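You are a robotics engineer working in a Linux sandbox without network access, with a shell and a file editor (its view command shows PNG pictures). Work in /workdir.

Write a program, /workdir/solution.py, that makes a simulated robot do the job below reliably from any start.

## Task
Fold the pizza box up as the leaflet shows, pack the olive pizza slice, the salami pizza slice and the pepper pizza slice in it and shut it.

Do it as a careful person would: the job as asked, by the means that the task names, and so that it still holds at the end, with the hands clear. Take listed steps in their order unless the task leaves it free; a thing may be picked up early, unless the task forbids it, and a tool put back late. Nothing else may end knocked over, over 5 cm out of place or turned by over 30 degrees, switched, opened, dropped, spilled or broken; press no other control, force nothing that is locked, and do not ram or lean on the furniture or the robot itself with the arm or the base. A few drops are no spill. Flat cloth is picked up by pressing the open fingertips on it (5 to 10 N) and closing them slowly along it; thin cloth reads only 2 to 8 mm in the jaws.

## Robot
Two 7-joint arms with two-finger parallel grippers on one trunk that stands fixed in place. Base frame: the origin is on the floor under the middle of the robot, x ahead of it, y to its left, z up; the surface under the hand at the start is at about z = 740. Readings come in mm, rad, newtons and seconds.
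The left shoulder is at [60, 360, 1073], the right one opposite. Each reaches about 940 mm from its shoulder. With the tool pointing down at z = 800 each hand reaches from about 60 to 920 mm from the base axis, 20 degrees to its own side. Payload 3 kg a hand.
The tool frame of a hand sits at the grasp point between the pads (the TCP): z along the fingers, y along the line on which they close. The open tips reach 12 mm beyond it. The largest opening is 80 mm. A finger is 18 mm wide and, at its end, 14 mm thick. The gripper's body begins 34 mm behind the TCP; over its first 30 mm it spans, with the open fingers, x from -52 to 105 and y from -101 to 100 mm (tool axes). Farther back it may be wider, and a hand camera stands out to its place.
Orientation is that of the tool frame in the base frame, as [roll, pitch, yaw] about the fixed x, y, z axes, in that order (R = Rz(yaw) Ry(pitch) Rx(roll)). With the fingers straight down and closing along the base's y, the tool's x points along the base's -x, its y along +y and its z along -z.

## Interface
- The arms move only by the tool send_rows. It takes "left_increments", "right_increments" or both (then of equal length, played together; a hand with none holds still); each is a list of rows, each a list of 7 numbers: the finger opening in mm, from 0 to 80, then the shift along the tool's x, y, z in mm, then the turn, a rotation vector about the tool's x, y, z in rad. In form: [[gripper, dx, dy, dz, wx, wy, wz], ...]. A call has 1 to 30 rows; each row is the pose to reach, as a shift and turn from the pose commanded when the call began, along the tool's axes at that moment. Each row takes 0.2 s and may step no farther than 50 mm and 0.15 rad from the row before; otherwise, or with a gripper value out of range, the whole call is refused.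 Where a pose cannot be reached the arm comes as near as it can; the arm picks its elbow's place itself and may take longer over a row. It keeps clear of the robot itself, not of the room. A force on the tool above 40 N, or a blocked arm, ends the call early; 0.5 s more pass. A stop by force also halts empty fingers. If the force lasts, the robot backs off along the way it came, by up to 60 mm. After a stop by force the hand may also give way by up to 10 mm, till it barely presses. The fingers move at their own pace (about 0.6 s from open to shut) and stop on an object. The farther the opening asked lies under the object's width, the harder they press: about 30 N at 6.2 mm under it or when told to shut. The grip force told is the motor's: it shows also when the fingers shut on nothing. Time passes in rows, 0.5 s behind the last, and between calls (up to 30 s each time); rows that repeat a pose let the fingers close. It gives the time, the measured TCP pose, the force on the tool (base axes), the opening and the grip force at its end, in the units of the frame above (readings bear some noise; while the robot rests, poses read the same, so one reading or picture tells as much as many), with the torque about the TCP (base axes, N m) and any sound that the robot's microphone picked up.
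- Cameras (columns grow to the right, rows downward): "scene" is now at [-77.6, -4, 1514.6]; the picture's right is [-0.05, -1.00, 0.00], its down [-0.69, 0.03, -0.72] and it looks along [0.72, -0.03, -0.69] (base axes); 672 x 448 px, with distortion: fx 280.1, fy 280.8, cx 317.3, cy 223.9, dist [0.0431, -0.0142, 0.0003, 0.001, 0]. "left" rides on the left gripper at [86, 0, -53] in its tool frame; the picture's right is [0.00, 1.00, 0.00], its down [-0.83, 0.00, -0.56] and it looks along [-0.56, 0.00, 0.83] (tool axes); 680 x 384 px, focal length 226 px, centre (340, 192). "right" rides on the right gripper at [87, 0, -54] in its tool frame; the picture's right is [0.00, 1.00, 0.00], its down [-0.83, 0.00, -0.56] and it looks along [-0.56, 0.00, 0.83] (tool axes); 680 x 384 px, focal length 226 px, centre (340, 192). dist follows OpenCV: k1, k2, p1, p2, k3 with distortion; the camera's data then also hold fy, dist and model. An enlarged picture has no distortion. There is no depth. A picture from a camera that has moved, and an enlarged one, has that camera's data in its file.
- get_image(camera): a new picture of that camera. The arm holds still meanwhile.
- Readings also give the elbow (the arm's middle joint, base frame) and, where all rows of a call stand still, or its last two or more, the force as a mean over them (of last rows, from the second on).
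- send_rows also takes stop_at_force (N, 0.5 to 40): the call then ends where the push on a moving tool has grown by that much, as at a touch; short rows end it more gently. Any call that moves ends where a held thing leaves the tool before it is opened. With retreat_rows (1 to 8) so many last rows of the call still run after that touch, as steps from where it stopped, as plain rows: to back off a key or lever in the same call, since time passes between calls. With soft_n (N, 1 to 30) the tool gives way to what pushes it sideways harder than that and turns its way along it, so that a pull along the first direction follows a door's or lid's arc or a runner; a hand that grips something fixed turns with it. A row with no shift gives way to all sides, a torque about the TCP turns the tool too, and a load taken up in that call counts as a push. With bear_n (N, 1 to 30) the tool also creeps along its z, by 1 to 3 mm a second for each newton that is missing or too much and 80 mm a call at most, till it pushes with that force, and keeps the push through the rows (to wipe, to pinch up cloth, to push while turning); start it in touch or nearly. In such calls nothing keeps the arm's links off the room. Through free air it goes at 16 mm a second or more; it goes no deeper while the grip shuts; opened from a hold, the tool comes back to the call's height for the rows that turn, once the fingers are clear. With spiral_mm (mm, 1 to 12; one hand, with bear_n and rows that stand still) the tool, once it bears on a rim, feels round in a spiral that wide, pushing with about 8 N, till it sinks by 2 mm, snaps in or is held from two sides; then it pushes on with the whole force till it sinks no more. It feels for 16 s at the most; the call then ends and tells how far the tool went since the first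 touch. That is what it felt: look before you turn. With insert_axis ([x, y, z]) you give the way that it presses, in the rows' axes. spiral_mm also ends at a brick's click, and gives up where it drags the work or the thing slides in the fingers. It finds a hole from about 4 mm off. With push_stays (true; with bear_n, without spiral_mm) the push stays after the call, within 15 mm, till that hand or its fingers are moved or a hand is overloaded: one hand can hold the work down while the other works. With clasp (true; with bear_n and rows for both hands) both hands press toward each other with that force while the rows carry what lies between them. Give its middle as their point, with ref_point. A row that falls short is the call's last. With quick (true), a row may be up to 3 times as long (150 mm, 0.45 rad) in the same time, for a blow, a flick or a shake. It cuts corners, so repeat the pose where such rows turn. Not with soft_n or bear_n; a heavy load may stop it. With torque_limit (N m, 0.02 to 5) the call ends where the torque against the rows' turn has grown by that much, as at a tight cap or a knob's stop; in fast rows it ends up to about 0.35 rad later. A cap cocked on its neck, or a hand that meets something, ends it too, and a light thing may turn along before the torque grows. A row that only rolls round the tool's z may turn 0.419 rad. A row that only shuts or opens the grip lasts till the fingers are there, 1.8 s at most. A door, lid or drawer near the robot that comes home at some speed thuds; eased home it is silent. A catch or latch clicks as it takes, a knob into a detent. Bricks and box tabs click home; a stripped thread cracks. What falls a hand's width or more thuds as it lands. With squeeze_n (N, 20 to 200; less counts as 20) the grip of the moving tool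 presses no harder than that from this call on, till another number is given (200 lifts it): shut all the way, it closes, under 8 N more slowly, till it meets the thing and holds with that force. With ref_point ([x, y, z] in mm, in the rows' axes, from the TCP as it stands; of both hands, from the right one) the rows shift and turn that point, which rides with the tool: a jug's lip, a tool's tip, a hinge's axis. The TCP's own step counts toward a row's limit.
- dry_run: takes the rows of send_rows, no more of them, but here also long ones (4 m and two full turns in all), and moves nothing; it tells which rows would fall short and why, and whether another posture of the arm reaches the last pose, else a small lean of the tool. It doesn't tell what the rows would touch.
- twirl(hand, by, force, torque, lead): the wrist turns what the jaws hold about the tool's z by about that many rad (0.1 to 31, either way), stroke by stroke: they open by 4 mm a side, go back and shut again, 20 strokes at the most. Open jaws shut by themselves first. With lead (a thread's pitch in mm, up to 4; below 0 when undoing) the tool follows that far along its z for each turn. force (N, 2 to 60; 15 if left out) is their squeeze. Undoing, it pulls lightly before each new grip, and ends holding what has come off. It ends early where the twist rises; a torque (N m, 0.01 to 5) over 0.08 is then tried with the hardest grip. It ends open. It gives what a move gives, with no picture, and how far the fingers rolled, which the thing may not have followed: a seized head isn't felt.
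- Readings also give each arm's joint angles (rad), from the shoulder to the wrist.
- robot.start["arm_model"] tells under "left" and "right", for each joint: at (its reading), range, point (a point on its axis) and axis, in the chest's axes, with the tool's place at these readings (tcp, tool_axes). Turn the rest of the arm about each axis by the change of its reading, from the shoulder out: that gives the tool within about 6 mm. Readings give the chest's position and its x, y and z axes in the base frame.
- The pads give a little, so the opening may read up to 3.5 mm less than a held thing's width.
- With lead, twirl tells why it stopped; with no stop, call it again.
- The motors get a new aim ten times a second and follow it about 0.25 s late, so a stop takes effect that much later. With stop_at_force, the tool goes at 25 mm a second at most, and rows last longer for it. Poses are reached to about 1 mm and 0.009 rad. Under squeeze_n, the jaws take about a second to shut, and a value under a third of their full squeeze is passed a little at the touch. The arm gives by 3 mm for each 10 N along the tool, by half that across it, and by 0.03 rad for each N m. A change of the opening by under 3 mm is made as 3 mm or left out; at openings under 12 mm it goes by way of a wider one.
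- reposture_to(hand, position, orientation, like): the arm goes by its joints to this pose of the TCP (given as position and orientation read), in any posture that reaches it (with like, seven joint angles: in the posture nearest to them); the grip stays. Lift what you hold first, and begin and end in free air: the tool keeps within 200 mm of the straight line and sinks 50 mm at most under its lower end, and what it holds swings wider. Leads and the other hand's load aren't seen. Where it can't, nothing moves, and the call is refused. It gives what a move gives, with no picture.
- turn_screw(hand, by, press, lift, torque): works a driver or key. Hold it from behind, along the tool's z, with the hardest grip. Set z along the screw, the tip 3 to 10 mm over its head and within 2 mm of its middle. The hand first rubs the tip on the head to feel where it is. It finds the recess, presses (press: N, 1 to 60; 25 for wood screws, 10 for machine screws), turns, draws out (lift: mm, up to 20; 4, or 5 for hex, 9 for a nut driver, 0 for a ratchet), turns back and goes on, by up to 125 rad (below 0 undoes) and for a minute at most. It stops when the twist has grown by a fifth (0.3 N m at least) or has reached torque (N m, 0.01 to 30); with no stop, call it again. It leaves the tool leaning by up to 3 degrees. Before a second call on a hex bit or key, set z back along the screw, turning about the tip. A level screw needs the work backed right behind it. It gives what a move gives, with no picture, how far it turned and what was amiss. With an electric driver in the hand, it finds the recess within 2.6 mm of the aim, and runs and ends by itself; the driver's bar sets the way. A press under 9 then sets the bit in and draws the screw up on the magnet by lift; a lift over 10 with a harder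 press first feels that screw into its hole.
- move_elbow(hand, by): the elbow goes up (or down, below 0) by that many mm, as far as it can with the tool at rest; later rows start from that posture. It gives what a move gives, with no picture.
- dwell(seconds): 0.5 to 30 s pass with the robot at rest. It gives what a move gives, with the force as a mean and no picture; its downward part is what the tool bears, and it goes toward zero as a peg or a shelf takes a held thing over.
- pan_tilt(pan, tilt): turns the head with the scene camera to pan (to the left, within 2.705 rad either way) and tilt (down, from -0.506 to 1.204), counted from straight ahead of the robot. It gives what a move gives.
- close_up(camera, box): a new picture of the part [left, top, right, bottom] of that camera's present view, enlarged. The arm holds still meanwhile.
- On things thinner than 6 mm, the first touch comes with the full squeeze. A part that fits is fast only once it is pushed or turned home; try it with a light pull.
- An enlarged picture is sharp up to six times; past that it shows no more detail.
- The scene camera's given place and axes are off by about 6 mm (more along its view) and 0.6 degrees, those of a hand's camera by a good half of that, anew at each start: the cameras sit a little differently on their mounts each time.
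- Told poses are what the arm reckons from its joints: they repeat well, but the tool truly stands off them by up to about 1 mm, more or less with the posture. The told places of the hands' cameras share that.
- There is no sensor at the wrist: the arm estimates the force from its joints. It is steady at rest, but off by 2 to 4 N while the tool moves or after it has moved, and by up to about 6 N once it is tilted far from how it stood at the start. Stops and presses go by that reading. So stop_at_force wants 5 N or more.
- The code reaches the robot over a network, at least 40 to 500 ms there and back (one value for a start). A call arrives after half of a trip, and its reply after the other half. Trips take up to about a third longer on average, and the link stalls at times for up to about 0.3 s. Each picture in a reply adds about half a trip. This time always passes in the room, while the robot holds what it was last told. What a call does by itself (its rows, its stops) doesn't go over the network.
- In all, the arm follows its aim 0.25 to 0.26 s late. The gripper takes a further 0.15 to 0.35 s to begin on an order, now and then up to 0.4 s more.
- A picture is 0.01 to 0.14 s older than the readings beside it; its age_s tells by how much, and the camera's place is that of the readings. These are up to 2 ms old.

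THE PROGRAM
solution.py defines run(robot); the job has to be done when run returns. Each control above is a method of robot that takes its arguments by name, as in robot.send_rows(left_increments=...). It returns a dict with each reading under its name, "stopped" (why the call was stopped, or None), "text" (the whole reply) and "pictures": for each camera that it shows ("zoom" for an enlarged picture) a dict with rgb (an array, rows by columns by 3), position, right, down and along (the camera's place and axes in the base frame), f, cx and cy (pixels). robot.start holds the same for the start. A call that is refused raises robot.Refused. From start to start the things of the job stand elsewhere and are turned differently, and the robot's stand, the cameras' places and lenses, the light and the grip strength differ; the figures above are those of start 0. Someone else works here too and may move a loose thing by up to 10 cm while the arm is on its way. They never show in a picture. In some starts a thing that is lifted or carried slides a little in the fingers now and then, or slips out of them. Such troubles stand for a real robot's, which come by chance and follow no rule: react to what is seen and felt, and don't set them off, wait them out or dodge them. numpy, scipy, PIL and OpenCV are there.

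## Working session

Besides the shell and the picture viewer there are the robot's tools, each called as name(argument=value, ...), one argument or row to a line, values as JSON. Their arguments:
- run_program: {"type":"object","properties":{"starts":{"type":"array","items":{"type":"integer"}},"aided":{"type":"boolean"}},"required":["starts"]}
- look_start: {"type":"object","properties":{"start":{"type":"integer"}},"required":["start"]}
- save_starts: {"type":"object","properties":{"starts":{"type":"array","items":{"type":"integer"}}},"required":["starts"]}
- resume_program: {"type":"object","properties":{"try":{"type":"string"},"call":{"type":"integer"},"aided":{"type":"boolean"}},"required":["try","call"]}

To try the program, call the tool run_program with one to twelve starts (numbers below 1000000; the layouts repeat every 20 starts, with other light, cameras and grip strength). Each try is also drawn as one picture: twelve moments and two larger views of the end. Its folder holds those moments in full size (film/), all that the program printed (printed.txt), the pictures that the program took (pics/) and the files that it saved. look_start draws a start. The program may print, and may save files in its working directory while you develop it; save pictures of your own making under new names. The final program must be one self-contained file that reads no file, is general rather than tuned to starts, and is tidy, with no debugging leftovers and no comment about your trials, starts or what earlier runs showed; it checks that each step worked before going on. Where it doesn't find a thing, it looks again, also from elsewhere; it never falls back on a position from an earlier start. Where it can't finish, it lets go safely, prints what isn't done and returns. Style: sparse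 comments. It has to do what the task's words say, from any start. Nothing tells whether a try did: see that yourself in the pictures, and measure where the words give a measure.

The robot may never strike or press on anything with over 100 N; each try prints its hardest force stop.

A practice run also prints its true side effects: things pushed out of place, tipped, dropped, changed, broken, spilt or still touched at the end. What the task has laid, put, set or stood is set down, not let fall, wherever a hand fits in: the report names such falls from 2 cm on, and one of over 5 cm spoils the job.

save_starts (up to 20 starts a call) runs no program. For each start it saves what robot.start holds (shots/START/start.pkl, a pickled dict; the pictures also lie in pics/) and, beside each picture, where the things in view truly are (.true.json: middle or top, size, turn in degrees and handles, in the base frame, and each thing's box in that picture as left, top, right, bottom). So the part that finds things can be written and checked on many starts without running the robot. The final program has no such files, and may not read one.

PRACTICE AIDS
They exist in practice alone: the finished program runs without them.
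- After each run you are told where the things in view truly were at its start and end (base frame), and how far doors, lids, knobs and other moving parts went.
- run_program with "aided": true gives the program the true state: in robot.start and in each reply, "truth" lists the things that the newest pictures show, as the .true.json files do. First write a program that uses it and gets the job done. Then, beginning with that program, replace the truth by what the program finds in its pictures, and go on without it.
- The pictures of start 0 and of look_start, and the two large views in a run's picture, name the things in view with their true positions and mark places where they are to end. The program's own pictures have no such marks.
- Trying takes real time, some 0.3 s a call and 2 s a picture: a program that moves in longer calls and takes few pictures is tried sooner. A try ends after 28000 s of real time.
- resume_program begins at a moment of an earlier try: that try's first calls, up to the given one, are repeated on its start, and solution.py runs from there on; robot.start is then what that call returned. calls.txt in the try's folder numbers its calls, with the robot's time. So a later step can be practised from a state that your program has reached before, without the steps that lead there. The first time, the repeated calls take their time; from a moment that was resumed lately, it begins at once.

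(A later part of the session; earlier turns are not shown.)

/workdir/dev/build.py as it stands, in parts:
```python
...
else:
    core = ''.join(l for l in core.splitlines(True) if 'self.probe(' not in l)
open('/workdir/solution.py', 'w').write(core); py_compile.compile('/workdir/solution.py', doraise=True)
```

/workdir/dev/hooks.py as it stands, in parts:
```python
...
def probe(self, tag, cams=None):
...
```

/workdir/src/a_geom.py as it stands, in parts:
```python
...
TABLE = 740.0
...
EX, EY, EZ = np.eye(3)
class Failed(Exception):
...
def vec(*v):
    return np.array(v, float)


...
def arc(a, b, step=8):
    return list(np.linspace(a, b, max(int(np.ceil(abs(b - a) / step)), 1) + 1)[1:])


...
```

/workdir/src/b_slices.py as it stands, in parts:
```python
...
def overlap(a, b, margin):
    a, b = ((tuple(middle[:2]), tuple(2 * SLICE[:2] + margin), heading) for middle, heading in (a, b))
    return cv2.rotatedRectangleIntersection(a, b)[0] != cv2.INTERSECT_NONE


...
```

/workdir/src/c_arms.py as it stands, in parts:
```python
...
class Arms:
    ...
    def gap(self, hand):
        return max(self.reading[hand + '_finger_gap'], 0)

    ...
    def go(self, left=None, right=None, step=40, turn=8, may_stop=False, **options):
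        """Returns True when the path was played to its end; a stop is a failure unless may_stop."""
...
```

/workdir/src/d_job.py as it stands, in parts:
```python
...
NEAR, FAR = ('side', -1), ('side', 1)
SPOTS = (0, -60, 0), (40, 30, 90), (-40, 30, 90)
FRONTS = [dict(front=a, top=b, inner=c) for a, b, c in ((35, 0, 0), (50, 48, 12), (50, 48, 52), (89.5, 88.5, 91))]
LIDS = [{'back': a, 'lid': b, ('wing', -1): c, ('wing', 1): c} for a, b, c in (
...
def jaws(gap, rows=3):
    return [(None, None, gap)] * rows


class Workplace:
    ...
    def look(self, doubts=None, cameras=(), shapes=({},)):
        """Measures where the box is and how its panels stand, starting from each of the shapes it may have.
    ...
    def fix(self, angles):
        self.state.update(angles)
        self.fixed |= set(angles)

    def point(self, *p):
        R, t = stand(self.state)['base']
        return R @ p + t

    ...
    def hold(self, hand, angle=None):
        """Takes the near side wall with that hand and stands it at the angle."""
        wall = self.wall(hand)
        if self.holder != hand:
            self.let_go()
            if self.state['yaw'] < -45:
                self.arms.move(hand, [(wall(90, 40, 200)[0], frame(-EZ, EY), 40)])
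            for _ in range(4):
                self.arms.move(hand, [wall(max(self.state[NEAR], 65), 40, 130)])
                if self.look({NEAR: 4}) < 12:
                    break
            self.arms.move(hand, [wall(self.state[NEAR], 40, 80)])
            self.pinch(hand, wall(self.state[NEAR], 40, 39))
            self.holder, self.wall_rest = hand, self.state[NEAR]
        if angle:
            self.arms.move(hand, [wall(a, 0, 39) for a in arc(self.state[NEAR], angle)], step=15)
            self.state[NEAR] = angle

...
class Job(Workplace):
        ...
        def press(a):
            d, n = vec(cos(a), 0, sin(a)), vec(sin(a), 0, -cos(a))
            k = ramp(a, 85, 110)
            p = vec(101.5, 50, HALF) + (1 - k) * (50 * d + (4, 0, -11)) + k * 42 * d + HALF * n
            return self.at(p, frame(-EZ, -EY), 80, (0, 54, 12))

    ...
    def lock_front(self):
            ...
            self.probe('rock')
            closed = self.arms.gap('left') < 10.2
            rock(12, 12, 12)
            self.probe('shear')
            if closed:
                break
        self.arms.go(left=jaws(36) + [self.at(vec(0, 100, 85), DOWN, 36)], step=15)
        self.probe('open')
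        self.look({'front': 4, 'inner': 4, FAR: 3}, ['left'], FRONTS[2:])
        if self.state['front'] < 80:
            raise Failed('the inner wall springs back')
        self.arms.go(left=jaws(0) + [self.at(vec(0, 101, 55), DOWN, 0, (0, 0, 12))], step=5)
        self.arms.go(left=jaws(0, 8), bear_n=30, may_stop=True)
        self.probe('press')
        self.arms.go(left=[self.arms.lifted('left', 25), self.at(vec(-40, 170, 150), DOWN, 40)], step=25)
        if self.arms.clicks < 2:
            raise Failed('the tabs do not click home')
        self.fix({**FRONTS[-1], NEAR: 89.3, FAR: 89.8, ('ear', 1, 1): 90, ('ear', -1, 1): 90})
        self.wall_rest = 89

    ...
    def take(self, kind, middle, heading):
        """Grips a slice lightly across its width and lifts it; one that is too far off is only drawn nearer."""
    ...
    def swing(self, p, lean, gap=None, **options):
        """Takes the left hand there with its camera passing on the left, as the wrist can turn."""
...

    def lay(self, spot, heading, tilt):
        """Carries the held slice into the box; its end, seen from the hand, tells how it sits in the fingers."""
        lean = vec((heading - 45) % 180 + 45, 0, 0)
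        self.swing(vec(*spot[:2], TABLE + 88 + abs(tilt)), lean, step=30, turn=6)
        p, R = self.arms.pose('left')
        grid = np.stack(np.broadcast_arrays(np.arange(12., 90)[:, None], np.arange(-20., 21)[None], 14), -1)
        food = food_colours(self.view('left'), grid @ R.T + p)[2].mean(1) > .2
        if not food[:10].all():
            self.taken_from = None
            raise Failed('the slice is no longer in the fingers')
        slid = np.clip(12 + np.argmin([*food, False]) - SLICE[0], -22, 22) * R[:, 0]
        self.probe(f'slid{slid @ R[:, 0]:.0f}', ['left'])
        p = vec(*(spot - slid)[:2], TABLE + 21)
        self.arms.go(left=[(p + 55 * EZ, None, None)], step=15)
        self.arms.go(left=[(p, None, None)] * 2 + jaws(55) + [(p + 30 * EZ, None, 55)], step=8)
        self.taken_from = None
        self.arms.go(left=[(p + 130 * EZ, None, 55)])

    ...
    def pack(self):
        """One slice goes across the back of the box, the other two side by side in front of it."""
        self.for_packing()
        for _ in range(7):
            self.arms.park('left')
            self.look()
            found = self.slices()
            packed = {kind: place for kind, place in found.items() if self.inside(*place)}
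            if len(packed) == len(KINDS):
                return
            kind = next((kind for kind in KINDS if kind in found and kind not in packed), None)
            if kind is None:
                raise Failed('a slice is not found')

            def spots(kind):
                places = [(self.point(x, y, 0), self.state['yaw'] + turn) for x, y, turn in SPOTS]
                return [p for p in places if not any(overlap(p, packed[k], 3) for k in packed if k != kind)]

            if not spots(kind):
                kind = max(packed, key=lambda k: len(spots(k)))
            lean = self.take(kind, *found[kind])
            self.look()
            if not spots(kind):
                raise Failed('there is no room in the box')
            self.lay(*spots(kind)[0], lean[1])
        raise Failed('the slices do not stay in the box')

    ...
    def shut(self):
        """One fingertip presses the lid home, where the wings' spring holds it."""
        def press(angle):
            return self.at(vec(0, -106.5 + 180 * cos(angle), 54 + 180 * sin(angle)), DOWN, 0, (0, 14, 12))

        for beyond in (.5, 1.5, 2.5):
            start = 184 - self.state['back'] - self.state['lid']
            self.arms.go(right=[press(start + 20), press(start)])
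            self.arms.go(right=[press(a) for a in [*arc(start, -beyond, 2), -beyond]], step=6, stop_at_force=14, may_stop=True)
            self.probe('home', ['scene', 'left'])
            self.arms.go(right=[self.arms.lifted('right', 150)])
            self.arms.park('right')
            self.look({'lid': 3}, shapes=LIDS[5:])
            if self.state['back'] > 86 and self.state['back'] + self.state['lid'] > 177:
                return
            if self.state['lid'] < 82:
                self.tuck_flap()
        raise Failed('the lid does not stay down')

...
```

run_program(
  starts=[124,146,168,189,210,231],
  aided=true,
)

```text
start 124: the program ran to its end; ended at 542 s after 262 calls; force stops 0; side effects: none; picture: runs/071_start124/film.png
truly, at the start (base frame, mm): pizza box middle [702.0, -37.0, 741.0], turned 172.0 degrees; olive pizza slice middle [778.0, 302.0, 753.0], turned 3.0 degrees; pizza box inside top [702.0, -39.0, 743.0], turned 172.0 degrees; salami pizza slice middle [769.0, 385.0, 753.0], turned 6.0 degrees; pepper pizza slice middle [760.0, 469.0, 753.0], turned 9.0 degrees; pizza box right side middle [576.0, -19.0, 741.0], turned to 0.0 degrees (shut 90.0, open 0.0); pizza box right back ear middle [557.0, -149.0, 741.0], turned to 0.0 degrees (shut 90.0, open 0.0); pizza box right front ear middle [595.0, 112.0, 741.0], turned to -0.0 degrees (shut 90.0, open 0.0); pizza box right lid wing middle [548.0, -280.0, 741.0], turned to 0.0 degrees (shut 90.0, open 0.0); pizza box back wall middle [683.0, -168.0, 741.0], turned to -0.0 degrees (shut 90.0, open 0.0); pizza tray middle [769.0, 385.0, 745.0], turned 6.0 degrees
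truly, at the end (base frame, mm): pizza box middle [711.0, -48.0, 741.0], turned 91.0 degrees; olive pizza slice middle [652.0, -49.0, 752.0], turned -90.0 degrees; salami pizza slice middle [742.0, -88.0, 752.0], turned 0.0 degrees; pepper pizza slice middle [740.0, -8.0, 752.0], turned 0.0 degrees; pizza tray middle [769.0, 385.0, 745.0], turned 6.0 degrees; pizza box right back ear middle [607.0, 25.0, 767.0], turned to 90.0 degrees (shut 90.0, open 0.0)
truly, parts that move: pizza box right side turns from 90 (shut) to 0 (open) degrees: 0 at the start, 0 to 90 on the way, 89.2 at the end; pizza box right back ear turns from 90 (shut) to 0 (open) degrees: 0 at the start, 0 to 150.6 on the way, 90 at the end; pizza box right front ear turns from 90 (shut) to 0 (open) degrees: -0 at the start, -0.4 to 146.3 on the way, 89.6 at the end; pizza box right lid wing turns from 90 (shut) to 0 (open) degrees: 0 at the start, 0 to 95 on the way, 87.8 at the end; pizza box back wall turns from 90 (shut) to 0 (open) degrees: -0 at the start, -3.7 to 90.5 on the way, 90.5 at the end; pizza box inner wall turns from 90 (shut) to 0 (open) degrees: 0 at the start, 0 to 107.3 on the way, 90 at the end; pizza box lid flap turns from 90 (shut) to 0 (open) degrees: 0 at the start, -0.7 to 172 on the way, 98.8 at the end; pizza box lid turns from 90 (shut) to 0 (open) degrees: 0 at the start, -2.1 to 89.7 on the way, 89.7 at the end
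== shut t=542 n=262

start 146: the program ran to its end; ended at 549 s after 251 calls; force stops 0; side effects: none; picture: runs/071_start146/film.png
truly, at the start (base frame, mm): pizza box middle [692.0, -152.0, 741.0], turned 162.0 degrees; olive pizza slice middle [685.0, 318.0, 753.0], turned 177.0 degrees; pizza box inside top [692.0, -153.0, 743.0], turned 162.0 degrees; salami pizza slice middle [684.0, 234.0, 753.0], turned 180.0 degrees; pepper pizza slice middle [684.0, 150.0, 753.0], turned -177.0 degrees; pizza box right side middle [571.0, -113.0, 741.0], turned to 0.0 degrees (shut 90.0, open 0.0); pizza box right back ear middle [532.0, -239.0, 741.0], turned to 0.0 degrees (shut 90.0, open 0.0); pizza tray middle [684.0, 234.0, 745.0], turned 180.0 degrees; pizza box back wall middle [652.0, -278.0, 741.0], turned to -0.0 degrees (shut 90.0, open 0.0); pizza box right front ear middle [612.0, 13.0, 741.0], turned to -0.0 degrees (shut 90.0, open 0.0); pizza box front wall middle [733.0, -26.0, 741.0], turned to -0.0 degrees (shut 90.0, open 0.0); pizza box right lid wing middle [501.0, -367.0, 741.0], turned to 0.0 degrees (shut 90.0, open 0.0); pizza box wall top middle [741.0, 2.0, 741.0], turned to -0.0 degrees (shut 90.0, open 0.0); pizza box left side middle [814.0, -190.0, 741.0], turned to 0.0 degrees (shut 90.0, open 0.0); pizza box inner wall middle [750.0, 29.0, 741.0], turned to 0.0 degrees (shut 90.0, open 0.0); pizza box lid middle [614.0, -399.0, 741.0], turned to 0.0 degrees (shut 90.0, open 0.0)
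truly, at the end (base frame, mm): pizza box middle [687.0, -41.0, 741.0], turned 91.0 degrees; olive pizza slice middle [629.0, -43.0, 752.0], turned 90.0 degrees; salami pizza slice middle [720.0, -81.0, 752.0], turned -180.0 degrees; pepper pizza slice middle [719.0, -1.0, 752.0], turned -180.0 degrees; pizza tray middle [684.0, 234.0, 745.0], turned 180.0 degrees; pizza box right back ear middle [583.0, 31.0, 767.0], turned to 90.0 degrees (shut 90.0, open 0.0); tea towel middle [382.0, 700.0, 853.0], its own corners [[496.0, 867.0, 851.0], [491.0, 865.0, 853.0], [493.0, 858.0, 854.0], [492.0, 853.0, 856.0]], 26% lying open; pizza box right lid wing middle [685.0, 56.0, 772.0], turned to 87.8 degrees (shut 90.0, open 0.0); pizza box right side middle [686.0, 60.0, 767.0], turned to 89.2 degrees (shut 90.0, open 0.0)
truly, parts that move: pizza box right side turns from 90 (shut) to 0 (open) degrees: 0 at the start, 0 to 89.9 on the way, 89.2 at the end; pizza box right back ear turns from 90 (shut) to 0 (open) degrees: 0 at the start, -0.5 to 150.4 on the way, 90 at the end; pizza box back wall turns from 90 (shut) to 0 (open) degrees: -0 at the start, -3.8 to 90.3 on the way, 90.3 at the end; pizza box right front ear turns from 90 (shut) to 0 (open) degrees: -0 at the start, -0.4 to 146.4 on the way, 89.6 at the end; pizza box front wall turns from 90 (shut) to 0 (open) degrees: -0 at the start, -1.9 to 90.9 on the way, 89.4 at the end; pizza box right lid wing turns from 90 (shut) to 0 (open) degrees: 0 at the start, 0 to 94.4 on the way, 87.8 at the end; pizza box wall top turns from 90 (shut) to 0 (open) degrees: -0 at the start, -0 to 96.6 on the way, 88.2 at the end; pizza box left side turns from 90 (shut) to 0 (open) degrees: 0 at the start, 0 to 150 on the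 way, 89.3 at the end
== shut t=549 n=251

start 168: the program ran to its end; ended at 570 s after 237 calls; force stops 0; side effects: none; picture: runs/071_start168/film.png
truly, at the start (base frame, mm): pizza box middle [622.0, -98.0, 741.0], turned -180.0 degrees; olive pizza slice middle [824.0, 225.0, 753.0], turned 82.0 degrees; pizza box inside top [622.0, -99.0, 743.0], turned -180.0 degrees; salami pizza slice middle [740.0, 232.0, 753.0], turned 85.0 degrees; pepper pizza slice middle [656.0, 240.0, 753.0], turned 88.0 degrees; pizza box right side middle [495.0, -99.0, 741.0], turned to -0.0 degrees (shut 90.0, open 0.0); pizza box right back ear middle [496.0, -231.0, 741.0], turned to 0.0 degrees (shut 90.0, open 0.0); pizza box right front ear middle [494.0, 34.0, 741.0], turned to -0.0 degrees (shut 90.0, open 0.0); pizza box back wall middle [623.0, -230.0, 741.0], turned to -0.0 degrees (shut 90.0, open 0.0); pizza tray middle [740.0, 232.0, 745.0], turned 85.0 degrees; pizza box front wall middle [621.0, 35.0, 741.0], turned to -0.0 degrees (shut 90.0, open 0.0); pizza box wall top middle [621.0, 63.0, 741.0], turned to -0.0 degrees (shut 90.0, open 0.0); pizza box inner wall middle [621.0, 92.0, 741.0], turned to 0.0 degrees (shut 90.0, open 0.0); pizza box left side middle [749.0, -97.0, 741.0], turned to 0.0 degrees (shut 90.0, open 0.0); pizza box right lid wing middle [507.0, -362.0, 741.0], turned to 0.0 degrees (shut 90.0, open 0.0); pizza box left back ear middle [750.0, -228.0, 741.0], turned to 0.0 degrees (shut 90.0, open 0.0)
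truly, at the end (base frame, mm): pizza box middle [690.0, -45.0, 741.0], turned 90.0 degrees; olive pizza slice middle [630.0, -45.0, 752.0], turned 90.0 degrees; salami pizza slice middle [719.0, -85.0, 752.0], turned 180.0 degrees; pepper pizza slice middle [720.0, -5.0, 752.0], turned 180.0 degrees; pizza tray middle [740.0, 232.0, 745.0], turned 85.0 degrees; pizza box right back ear middle [587.0, 29.0, 767.0], turned to 90.0 degrees (shut 90.0, open 0.0)
truly, parts that move: pizza box right side turns from 90 (shut) to 0 (open) degrees: -0 at the start, -0 to 90 on the way, 89.2 at the end; pizza box right back ear turns from 90 (shut) to 0 (open) degrees: 0 at the start, -0.1 to 150.9 on the way, 90 at the end; pizza box right front ear turns from 90 (shut) to 0 (open) degrees: -0 at the start, -0.2 to 146.2 on the way, 89.6 at the end; pizza box back wall turns from 90 (shut) to 0 (open) degrees: -0 at the start, -3.8 to 90.4 on the way, 90.4 at the end; pizza box front wall turns from 90 (shut) to 0 (open) degrees: -0 at the start, -0.3 to 90.7 on the way, 89.5 at the end; pizza box wall top turns from 90 (shut) to 0 (open) degrees: -0 at the start, -0 to 96.6 on the way, 84.8 at the end; pizza box inner wall turns from 90 (shut) to 0 (open) degrees: 0 at the start, 0 to 109.4 on the way, 94.4 at the end; pizza box left side turns from 90 (shut) to 0 (open) degrees: 0 at the start, 0 to 150.2 on the way, 89.2 at the end
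== shut t=570 n=237

start 189: the program ran to its end; ended at 534 s after 262 calls; force stops 0; side effects: none; picture: runs/071_start189/film.png
truly, at the start (base frame, mm): pizza box middle [663.0, -140.0, 741.0], turned 162.0 degrees; olive pizza slice middle [806.0, 185.0, 753.0], turned 94.0 degrees; pizza box inside top [662.0, -142.0, 743.0], turned 162.0 degrees; salami pizza slice middle [723.0, 176.0, 753.0], turned 97.0 degrees; pepper pizza slice middle [639.0, 166.0, 753.0], turned 100.0 degrees; pizza box back wall middle [623.0, -266.0, 741.0], turned to -0.0 degrees (shut 90.0, open 0.0); pizza box right back ear middle [502.0, -228.0, 741.0], turned to 0.0 degrees (shut 90.0, open 0.0); pizza box lid middle [585.0, -388.0, 741.0], turned to 0.0 degrees (shut 90.0, open 0.0); pizza box left back ear middle [744.0, -304.0, 741.0], turned to 0.0 degrees (shut 90.0, open 0.0); pizza box right lid wing middle [472.0, -356.0, 741.0], turned to 0.0 degrees (shut 90.0, open 0.0); pizza box right side middle [541.0, -102.0, 741.0], turned to 0.0 degrees (shut 90.0, open 0.0); pizza tray middle [723.0, 176.0, 745.0], turned 97.0 degrees; pizza box left lid wing middle [695.0, -426.0, 741.0], turned to 0.0 degrees (shut 90.0, open 0.0); pizza box left side middle [784.0, -179.0, 741.0], turned to 0.0 degrees (shut 90.0, open 0.0); pizza box right front ear middle [581.0, 24.0, 741.0], turned to -0.0 degrees (shut 90.0, open 0.0); pizza box inner wall middle [720.0, 40.0, 741.0], turned to 0.0 degrees (shut 90.0, open 0.0)
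truly, at the end (base frame, mm): pizza box middle [694.0, -50.0, 741.0], turned 90.0 degrees; olive pizza slice middle [635.0, -50.0, 752.0], turned 90.0 degrees; pizza box inside top [692.0, -50.0, 743.0], turned 90.0 degrees; salami pizza slice middle [723.0, -91.0, 752.0], turned -180.0 degrees; pepper pizza slice middle [722.0, -11.0, 752.0], turned -180.0 degrees; pizza tray middle [722.0, 176.0, 745.0], turned 96.0 degrees; pizza box left back ear middle [591.0, -124.0, 767.0], turned to 90.0 degrees (shut 90.0, open 0.0); pizza box right back ear middle [591.0, 23.0, 767.0], turned to 90.0 degrees (shut 90.0, open 0.0); tea towel middle [382.0, 700.0, 853.0], its own corners [[496.0, 867.0, 851.0], [491.0, 865.0, 853.0], [493.0, 858.0, 854.0], [492.0, 853.0, 856.0]], 26% lying open; pizza box left lid wing middle [693.0, -148.0, 772.0], turned to 87.8 degrees (shut 90.0, open 0.0)
truly, parts that move: pizza box back wall turns from 90 (shut) to 0 (open) degrees: -0 at the start, -3.8 to 90.5 on the way, 90.5 at the end; pizza box right back ear turns from 90 (shut) to 0 (open) degrees: 0 at the start, 0 to 151 on the way, 90 at the end; pizza box lid turns from 90 (shut) to 0 (open) degrees: 0 at the start, -2.2 to 89.7 on the way, 89.7 at the end; pizza box left back ear turns from 90 (shut) to 0 (open) degrees: 0 at the start, -32.4 to 151.3 on the way, 90 at the end; pizza box right lid wing turns from 90 (shut) to 0 (open) degrees: 0 at the start, 0 to 95.6 on the way, 87.8 at the end; pizza box right side turns from 90 (shut) to 0 (open) degrees: 0 at the start, 0 to 89.7 on the way, 89.2 at the end; pizza box left lid wing turns from 90 (shut) to 0 (open) degrees: 0 at the start, 0 to 93.1 on the way, 87.8 at the end; pizza box left side turns from 90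 (shut) to 0 (open) degrees: 0 at the start, 0 to 149.9 on the way, 89.2 at the end
== shut t=534 n=262

start 210: the program ran to its end; ended at 602 s after 265 calls; force stops 0; side effects: none; picture: runs/071_start210/film.png
truly, at the start (base frame, mm): pizza box middle [692.0, -30.0, 741.0], turned 165.0 degrees; olive pizza slice middle [707.0, 477.0, 753.0], turned 167.0 degrees; pizza box inside top [691.0, -31.0, 743.0], turned 165.0 degrees; salami pizza slice middle [692.0, 394.0, 753.0], turned 170.0 degrees; pepper pizza slice middle [677.0, 312.0, 753.0], turned 173.0 degrees; pizza box right back ear middle [535.0, -124.0, 741.0], turned to 0.0 degrees (shut 90.0, open 0.0); pizza box right side middle [569.0, 3.0, 741.0], turned to 0.0 degrees (shut 90.0, open 0.0); pizza box back wall middle [657.0, -157.0, 741.0], turned to -0.0 degrees (shut 90.0, open 0.0); pizza box right lid wing middle [510.0, -253.0, 741.0], turned to 0.0 degrees (shut 90.0, open 0.0); pizza box lid middle [624.0, -280.0, 741.0], turned to 0.0 degrees (shut 90.0, open 0.0); pizza box right front ear middle [604.0, 131.0, 741.0], turned to -0.0 degrees (shut 90.0, open 0.0); pizza box left back ear middle [780.0, -190.0, 741.0], turned to 0.0 degrees (shut 90.0, open 0.0); pizza box left lid wing middle [736.0, -314.0, 741.0], turned to 0.0 degrees (shut 90.0, open 0.0); pizza box left side middle [814.0, -63.0, 741.0], turned to 0.0 degrees (shut 90.0, open 0.0); pizza box front wall middle [726.0, 98.0, 741.0], turned to -0.0 degrees (shut 90.0, open 0.0); pizza box lid flap middle [592.0, -398.0, 741.0], turned to 0.0 degrees (shut 90.0, open 0.0)
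truly, at the end (base frame, mm): pizza box middle [689.0, -42.0, 741.0], turned 91.0 degrees; olive pizza slice middle [631.0, -44.0, 752.0], turned 91.0 degrees; salami pizza slice middle [722.0, -81.0, 752.0], turned -179.0 degrees; pepper pizza slice middle [720.0, -1.0, 752.0], turned -179.0 degrees; pizza tray middle [692.0, 395.0, 745.0], turned 170.0 degrees; pizza box right back ear middle [585.0, 29.0, 767.0], turned to 90.0 degrees (shut 90.0, open 0.0); pizza box right lid wing middle [686.0, 55.0, 772.0], turned to 87.8 degrees (shut 90.0, open 0.0); pizza box right side middle [687.0, 60.0, 767.0], turned to 89.2 degrees (shut 90.0, open 0.0)
truly, parts that move: pizza box right back ear turns from 90 (shut) to 0 (open) degrees: 0 at the start, -0.3 to 151.2 on the way, 90 at the end; pizza box right side turns from 90 (shut) to 0 (open) degrees: 0 at the start, 0 to 89.7 on the way, 89.2 at the end; pizza box back wall turns from 90 (shut) to 0 (open) degrees: -0 at the start, -3.7 to 90 on the way, 90 at the end; pizza box right lid wing turns from 90 (shut) to 0 (open) degrees: 0 at the start, 0 to 93.9 on the way, 87.8 at the end; pizza box lid turns from 90 (shut) to 0 (open) degrees: 0 at the start, -2.1 to 89.7 on the way, 89.7 at the end; pizza box right front ear turns from 90 (shut) to 0 (open) degrees: -0 at the start, -0.3 to 146 on the way, 89.6 at the end; pizza box left back ear turns from 90 (shut) to 0 (open) degrees: 0 at the start, -34.6 to 151.1 on the way, 90 at the end; pizza box left lid wing turns from 90 (shut) to 0 (open) degrees: 0 at the start, 0 to 94.7 on the way, 87.8 at the end
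== shut t=602 n=265

start 231: the program ran to its end; ended at 553 s after 258 calls; force stops 0; side effects: none; picture: runs/071_start231/film.png
truly, at the start (base frame, mm): pizza box middle [711.0, -108.0, 741.0], turned 179.0 degrees; olive pizza slice middle [753.0, 215.0, 753.0], turned 73.0 degrees; pizza box inside top [710.0, -109.0, 743.0], turned 179.0 degrees; salami pizza slice middle [671.0, 234.0, 753.0], turned 76.0 degrees; pepper pizza slice middle [589.0, 254.0, 753.0], turned 79.0 degrees; pizza tray middle [671.0, 234.0, 745.0], turned 76.0 degrees; pizza box right side middle [583.0, -105.0, 741.0], turned to 0.0 degrees (shut 90.0, open 0.0); pizza box back wall middle [707.0, -240.0, 741.0], turned to -0.0 degrees (shut 90.0, open 0.0); pizza box right back ear middle [580.0, -236.0, 741.0], turned to 0.0 degrees (shut 90.0, open 0.0); pizza box front wall middle [714.0, 25.0, 741.0], turned to -0.0 degrees (shut 90.0, open 0.0); pizza box right front ear middle [587.0, 28.0, 741.0], turned to -0.0 degrees (shut 90.0, open 0.0); pizza box left side middle [838.0, -111.0, 741.0], turned to 0.0 degrees (shut 90.0, open 0.0); pizza box wall top middle [715.0, 53.0, 741.0], turned to -0.0 degrees (shut 90.0, open 0.0); pizza box inner wall middle [715.0, 82.0, 741.0], turned to 0.0 degrees (shut 90.0, open 0.0); pizza box left back ear middle [834.0, -243.0, 741.0], turned to 0.0 degrees (shut 90.0, open 0.0); pizza box lid middle [704.0, -367.0, 741.0], turned to 0.0 degrees (shut 90.0, open 0.0)
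truly, at the end (base frame, mm): pizza box middle [692.0, -46.0, 741.0], turned 90.0 degrees; olive pizza slice middle [633.0, -48.0, 752.0], turned 89.0 degrees; pizza box inside top [690.0, -46.0, 743.0], turned 90.0 degrees; salami pizza slice middle [723.0, -88.0, 752.0], turned 180.0 degrees; pepper pizza slice middle [723.0, -8.0, 752.0], turned 180.0 degrees; pizza tray middle [671.0, 234.0, 745.0], turned 76.0 degrees; pizza box left back ear middle [588.0, -119.0, 767.0], turned to 90.0 degrees (shut 90.0, open 0.0); pizza box right back ear middle [589.0, 28.0, 767.0], turned to 90.0 degrees (shut 90.0, open 0.0); tea towel middle [382.0, 700.0, 853.0], its own corners [[496.0, 867.0, 851.0], [491.0, 865.0, 853.0], [493.0, 858.0, 854.0], [492.0, 853.0, 856.0]], 26% lying open
truly, parts that move: pizza box right side turns from 90 (shut) to 0 (open) degrees: 0 at the start, 0 to 90.1 on the way, 89.2 at the end; pizza box back wall turns from 90 (shut) to 0 (open) degrees: -0 at the start, -3.7 to 90.4 on the way, 90.4 at the end; pizza box right back ear turns from 90 (shut) to 0 (open) degrees: 0 at the start, 0 to 151 on the way, 90 at the end; pizza box front wall turns from 90 (shut) to 0 (open) degrees: -0 at the start, -0 to 90.7 on the way, 89.4 at the end; pizza box right front ear turns from 90 (shut) to 0 (open) degrees: -0 at the start, -0.4 to 146 on the way, 89.6 at the end; pizza box left side turns from 90 (shut) to 0 (open) degrees: 0 at the start, 0 to 149.7 on the way, 89.2 at the end; pizza box wall top turns from 90 (shut) to 0 (open) degrees: -0 at the start, -0 to 96.9 on the way, 88 at the end; pizza box inner wall turns from 90 (shut) to 0 (open) degrees: 0 at the start, 0 to 101.8 on the way, 91.2 at the end
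== shut t=553 n=258
```

```bash
cd /workdir && rm -rf bak/src071; cp -r src bak/src071; for s in 168 124 231; do grep -B7 "== roll_front" runs/071_start$s/log.txt | cut -c1-190; grep -o "top=[0-9]*/[0-9]*" runs/071_start$s/log.txt | tr '\n' ' '; echo; done
```

```text
[86]   mv [('l', 10, ([631.6, -66.4, 766.5]), ([3.3, 2.4, 3.9]), 12.0, 22.4)] 211.1
[87]   mv [('l', 7, ([630.5, -69.9, 824.6]), ([-0.7, -0.5,  0.3]), 36.0, 0.0)] 213.8
[89] L11 lock_front (631,-172,0) d=(1.0,-3.1,0.1) tilt=0 ok=0.91 n=2 front=87/90 top=89/77 inner=102/102 sn=88/88 enF=84/90 sf=89/89 efF=80/90 efB=-15 2.8s 
[90]   mv [('l', 7, ([631. , -71.2, 807.8]), ([-0.3, -0.1,  3.9]), 0.0, 21.2)] 220.1
[91]   mv [('l', 8, ([633.1, -73. , 805.3]), ([-6.1,  3.3, 29.7]), 0.0, 21.1)] 222.6
[91]    ! heard: click, click
[92]   mv [('l', 5, ([590.6,  -2.6, 871.9]), ([ 0.8, -1.7,  0.8]), 40.0, 0.1)] 224.4
[93] == roll_front t=226 n=93
top=89/77 top=88/85 top=88/85 top=88/85 top=88/85 top=88/85 top=88/85 top=88/85 top=88/85 top=88/85 top=88/85 
[96]   mv [('l', 25, ([666.7, -67.6, 767.6]), ([ 1.5,  1.6, -1. ]), 9.4, 22.8)] 209.0
[97]   mv [('l', 10, ([666.2, -68.4, 766.9]), ([1.9, 2.9, 3. ]), 12.0, 23.0)] 211.6
[98]   mv [('l', 7, ([665.6, -70.7, 825.6]), ([0.6, 1.9, 1. ]), 36.0, 0.0)] 214.1
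[100] L13 lock_front (664,-173,-2) d=(1.5,-0.9,0.0) tilt=0 ok=0.88 n=2 front=88/90 top=88/80 inner=101/100 sn=89/89 enF=86/90 sf=91/89 efF=80/90 efB=-13 3.7s 
[101]   mv [('l', 7, ([668.1, -72.3, 807.7]), ([0.7, 1.8, 1.9]), 0.0, 18.4)] 220.7
[102]   mv [('l', 8, ([668.9, -74.5, 805. ]), ([-8.8,  7.3, 29.8]), 0.0, 18.0)] 222.9
[103]   mv [('l', 5, ([630.1,  -1.9, 871. ]), ([ 1.3,  0.1, -0.4]), 40.1, 0.0)] 224.5
[104] == roll_front t=226 n=104
top=88/80 top=88/89 top=88/89 top=88/89 top=88/89 top=88/89 top=88/89 top=88/89 top=88/89 
[100]   mv [('l', 10, ([638.3, -67.3, 766.4]), ([2.2, 1.8, 2.9]), 11.9, 30.9)] 215.6
[100]    ! heard: click, click
[101]   mv [('l', 7, ([636.9, -70.7, 825. ]), ([-1.5, -0.2, -2.1]), 36.0, 0.1)] 218.1
[103] L15 lock_front (638,-172,-0) d=(1.9,-3.1,-0.4) tilt=0 ok=0.92 n=2 front=87/90 top=88/80 inner=101/99 sn=88/89 enF=84/90 sf=91/89 efF=79/90 efB=-13 3.4s 
[104]   mv [('l', 7, ([638.9, -70.8, 807.3]), ([-0.8, -1.1,  0. ]), 0.0, 24.1)] 224.5
[105]   mv [('l', 8, ([641.6, -72.9, 804.7]), ([-5.1,  3.3, 29.6]), 0.0, 24.2)] 226.7
[106]   mv [('l', 5, ([598.7,  -1.6, 868. ]), ([ 0.1, -1. , -0.4]), 39.9, 0.1)] 228.4
[107] == roll_front t=230 n=107
top=88/80 top=88/88 top=88/88 top=88/88 top=88/88 top=88/88 top=88/88 top=88/88 top=88/88 top=88/88 top=88/88 
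```

```bash
cd /workdir && python3 - <<'E'
s=open('src/d_job.py').read()
def rep(a,b):
    global s
    assert s.count(a)==1,(s.count(a),a); s=s.replace(a,b)
rep("FRONTS = [dict(front=a, top=b, inner=c) for a, b, c in ((35, 0, 0), (50, 48, 12), (50, 48, 52), (89.5, 88.5, 91))]",
"""FRONTS = [{'front': a, 'top': b, 'inner': c, ('ear', -1, 1): d, ('ear', 1, 1): d} for a, b, c, d in (
    (35, 0, 0, 81), (50, 52, 20, 82), (50, 48, 52, 82), (90, 80, 100, 90), (89.5, 88.5, 91, 90))]""")
rep("self.fix({**FRONTS[-1], NEAR: 89.3, FAR: 89.8, ('ear', 1, 1): 90, ('ear', -1, 1): 90})","self.fix({**FRONTS[-1], NEAR: 89.3, FAR: 89.8})")
rep("['left'], FRONTS[2:])","['left'], FRONTS[1:4])")
rep("jaws(0, 8), bear_n=30","jaws(0, 18), bear_n=30")
rep("        if self.holder != hand:\n","        if self.holder != hand or self.arms.gap(hand) < 1.2:\n")
rep('''    def lay(self, spot, heading, tilt):
        """Carries the held slice into the box; its end, seen from the hand, tells how it sits in the fingers."""
        lean = vec((heading - 45) % 180 + 45, 0, 0)
        self.swing(vec(*spot[:2], TABLE + 88 + abs(tilt)), lean, step=30, turn=6)
''','''    def spot(self, x, y, turn):
        return self.point(x, y, 0), self.state['yaw'] + turn

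    def lay(self, place, tilt):
        """Carries the held slice into the box; its end, seen from the hand, tells how it sits in the fingers."""
        for _ in range(4):
            spot, heading = self.spot(*place)
            self.swing(spot + (88 + abs(tilt)) * EZ, vec((heading - 45) % 180 + 45, 0, 0), step=30, turn=6)
            if self.look(cameras=['left']) < 8:
                break
''')
rep('''                places = [(self.point(x, y, 0), self.state['yaw'] + turn) for x, y, turn in SPOTS]
                return [p for p in places if not any(overlap(p, packed[k], 3) for k in packed if k != kind)]
''','''                return [p for p in SPOTS if not any(overlap(self.spot(*p), packed[k], 3) for k in packed if k != kind)]
''')
rep('''            lean = self.take(kind, *found[kind])
            self.look()
            if not spots(kind):
                raise Failed('there is no room in the box')
            self.lay(*spots(kind)[0], lean[1])
''','''            free = spots(kind)
            if not free:
                raise Failed('there is no room in the box')
            self.lay(free[0], self.take(kind, *found[kind])[1])
''')
rep("""            start = 184 - self.state['back'] - self.state['lid']
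            self.arms.go(right=[press(start + 20), press(start)])
            self.arms.go(right=[press(a) for a in [*arc(start, -beyond, 2), -beyond]]""","""            for _ in range(4):
                start = 184 - self.state['back'] - self.state['lid']
                self.arms.go(right=[press(start + 20)])
                if self.look({'lid': 4}, ['right']) < 8:
                    break
            self.arms.go(right=[press(start)])
            self.arms.go(right=[press(a) for a in [*arc(start, -beyond, 2), -beyond]]""")
open('src/d_job.py','w').write(s)
s=open('dev/build.py').read()
rep("if 'self.probe(' not in l)","if 'self.probe(' not in l).replace('self.share', 'share')")
open('dev/build.py','w').write(s)
E
python3 dev/build.py ":+" 1
```

```text
(no output)
```

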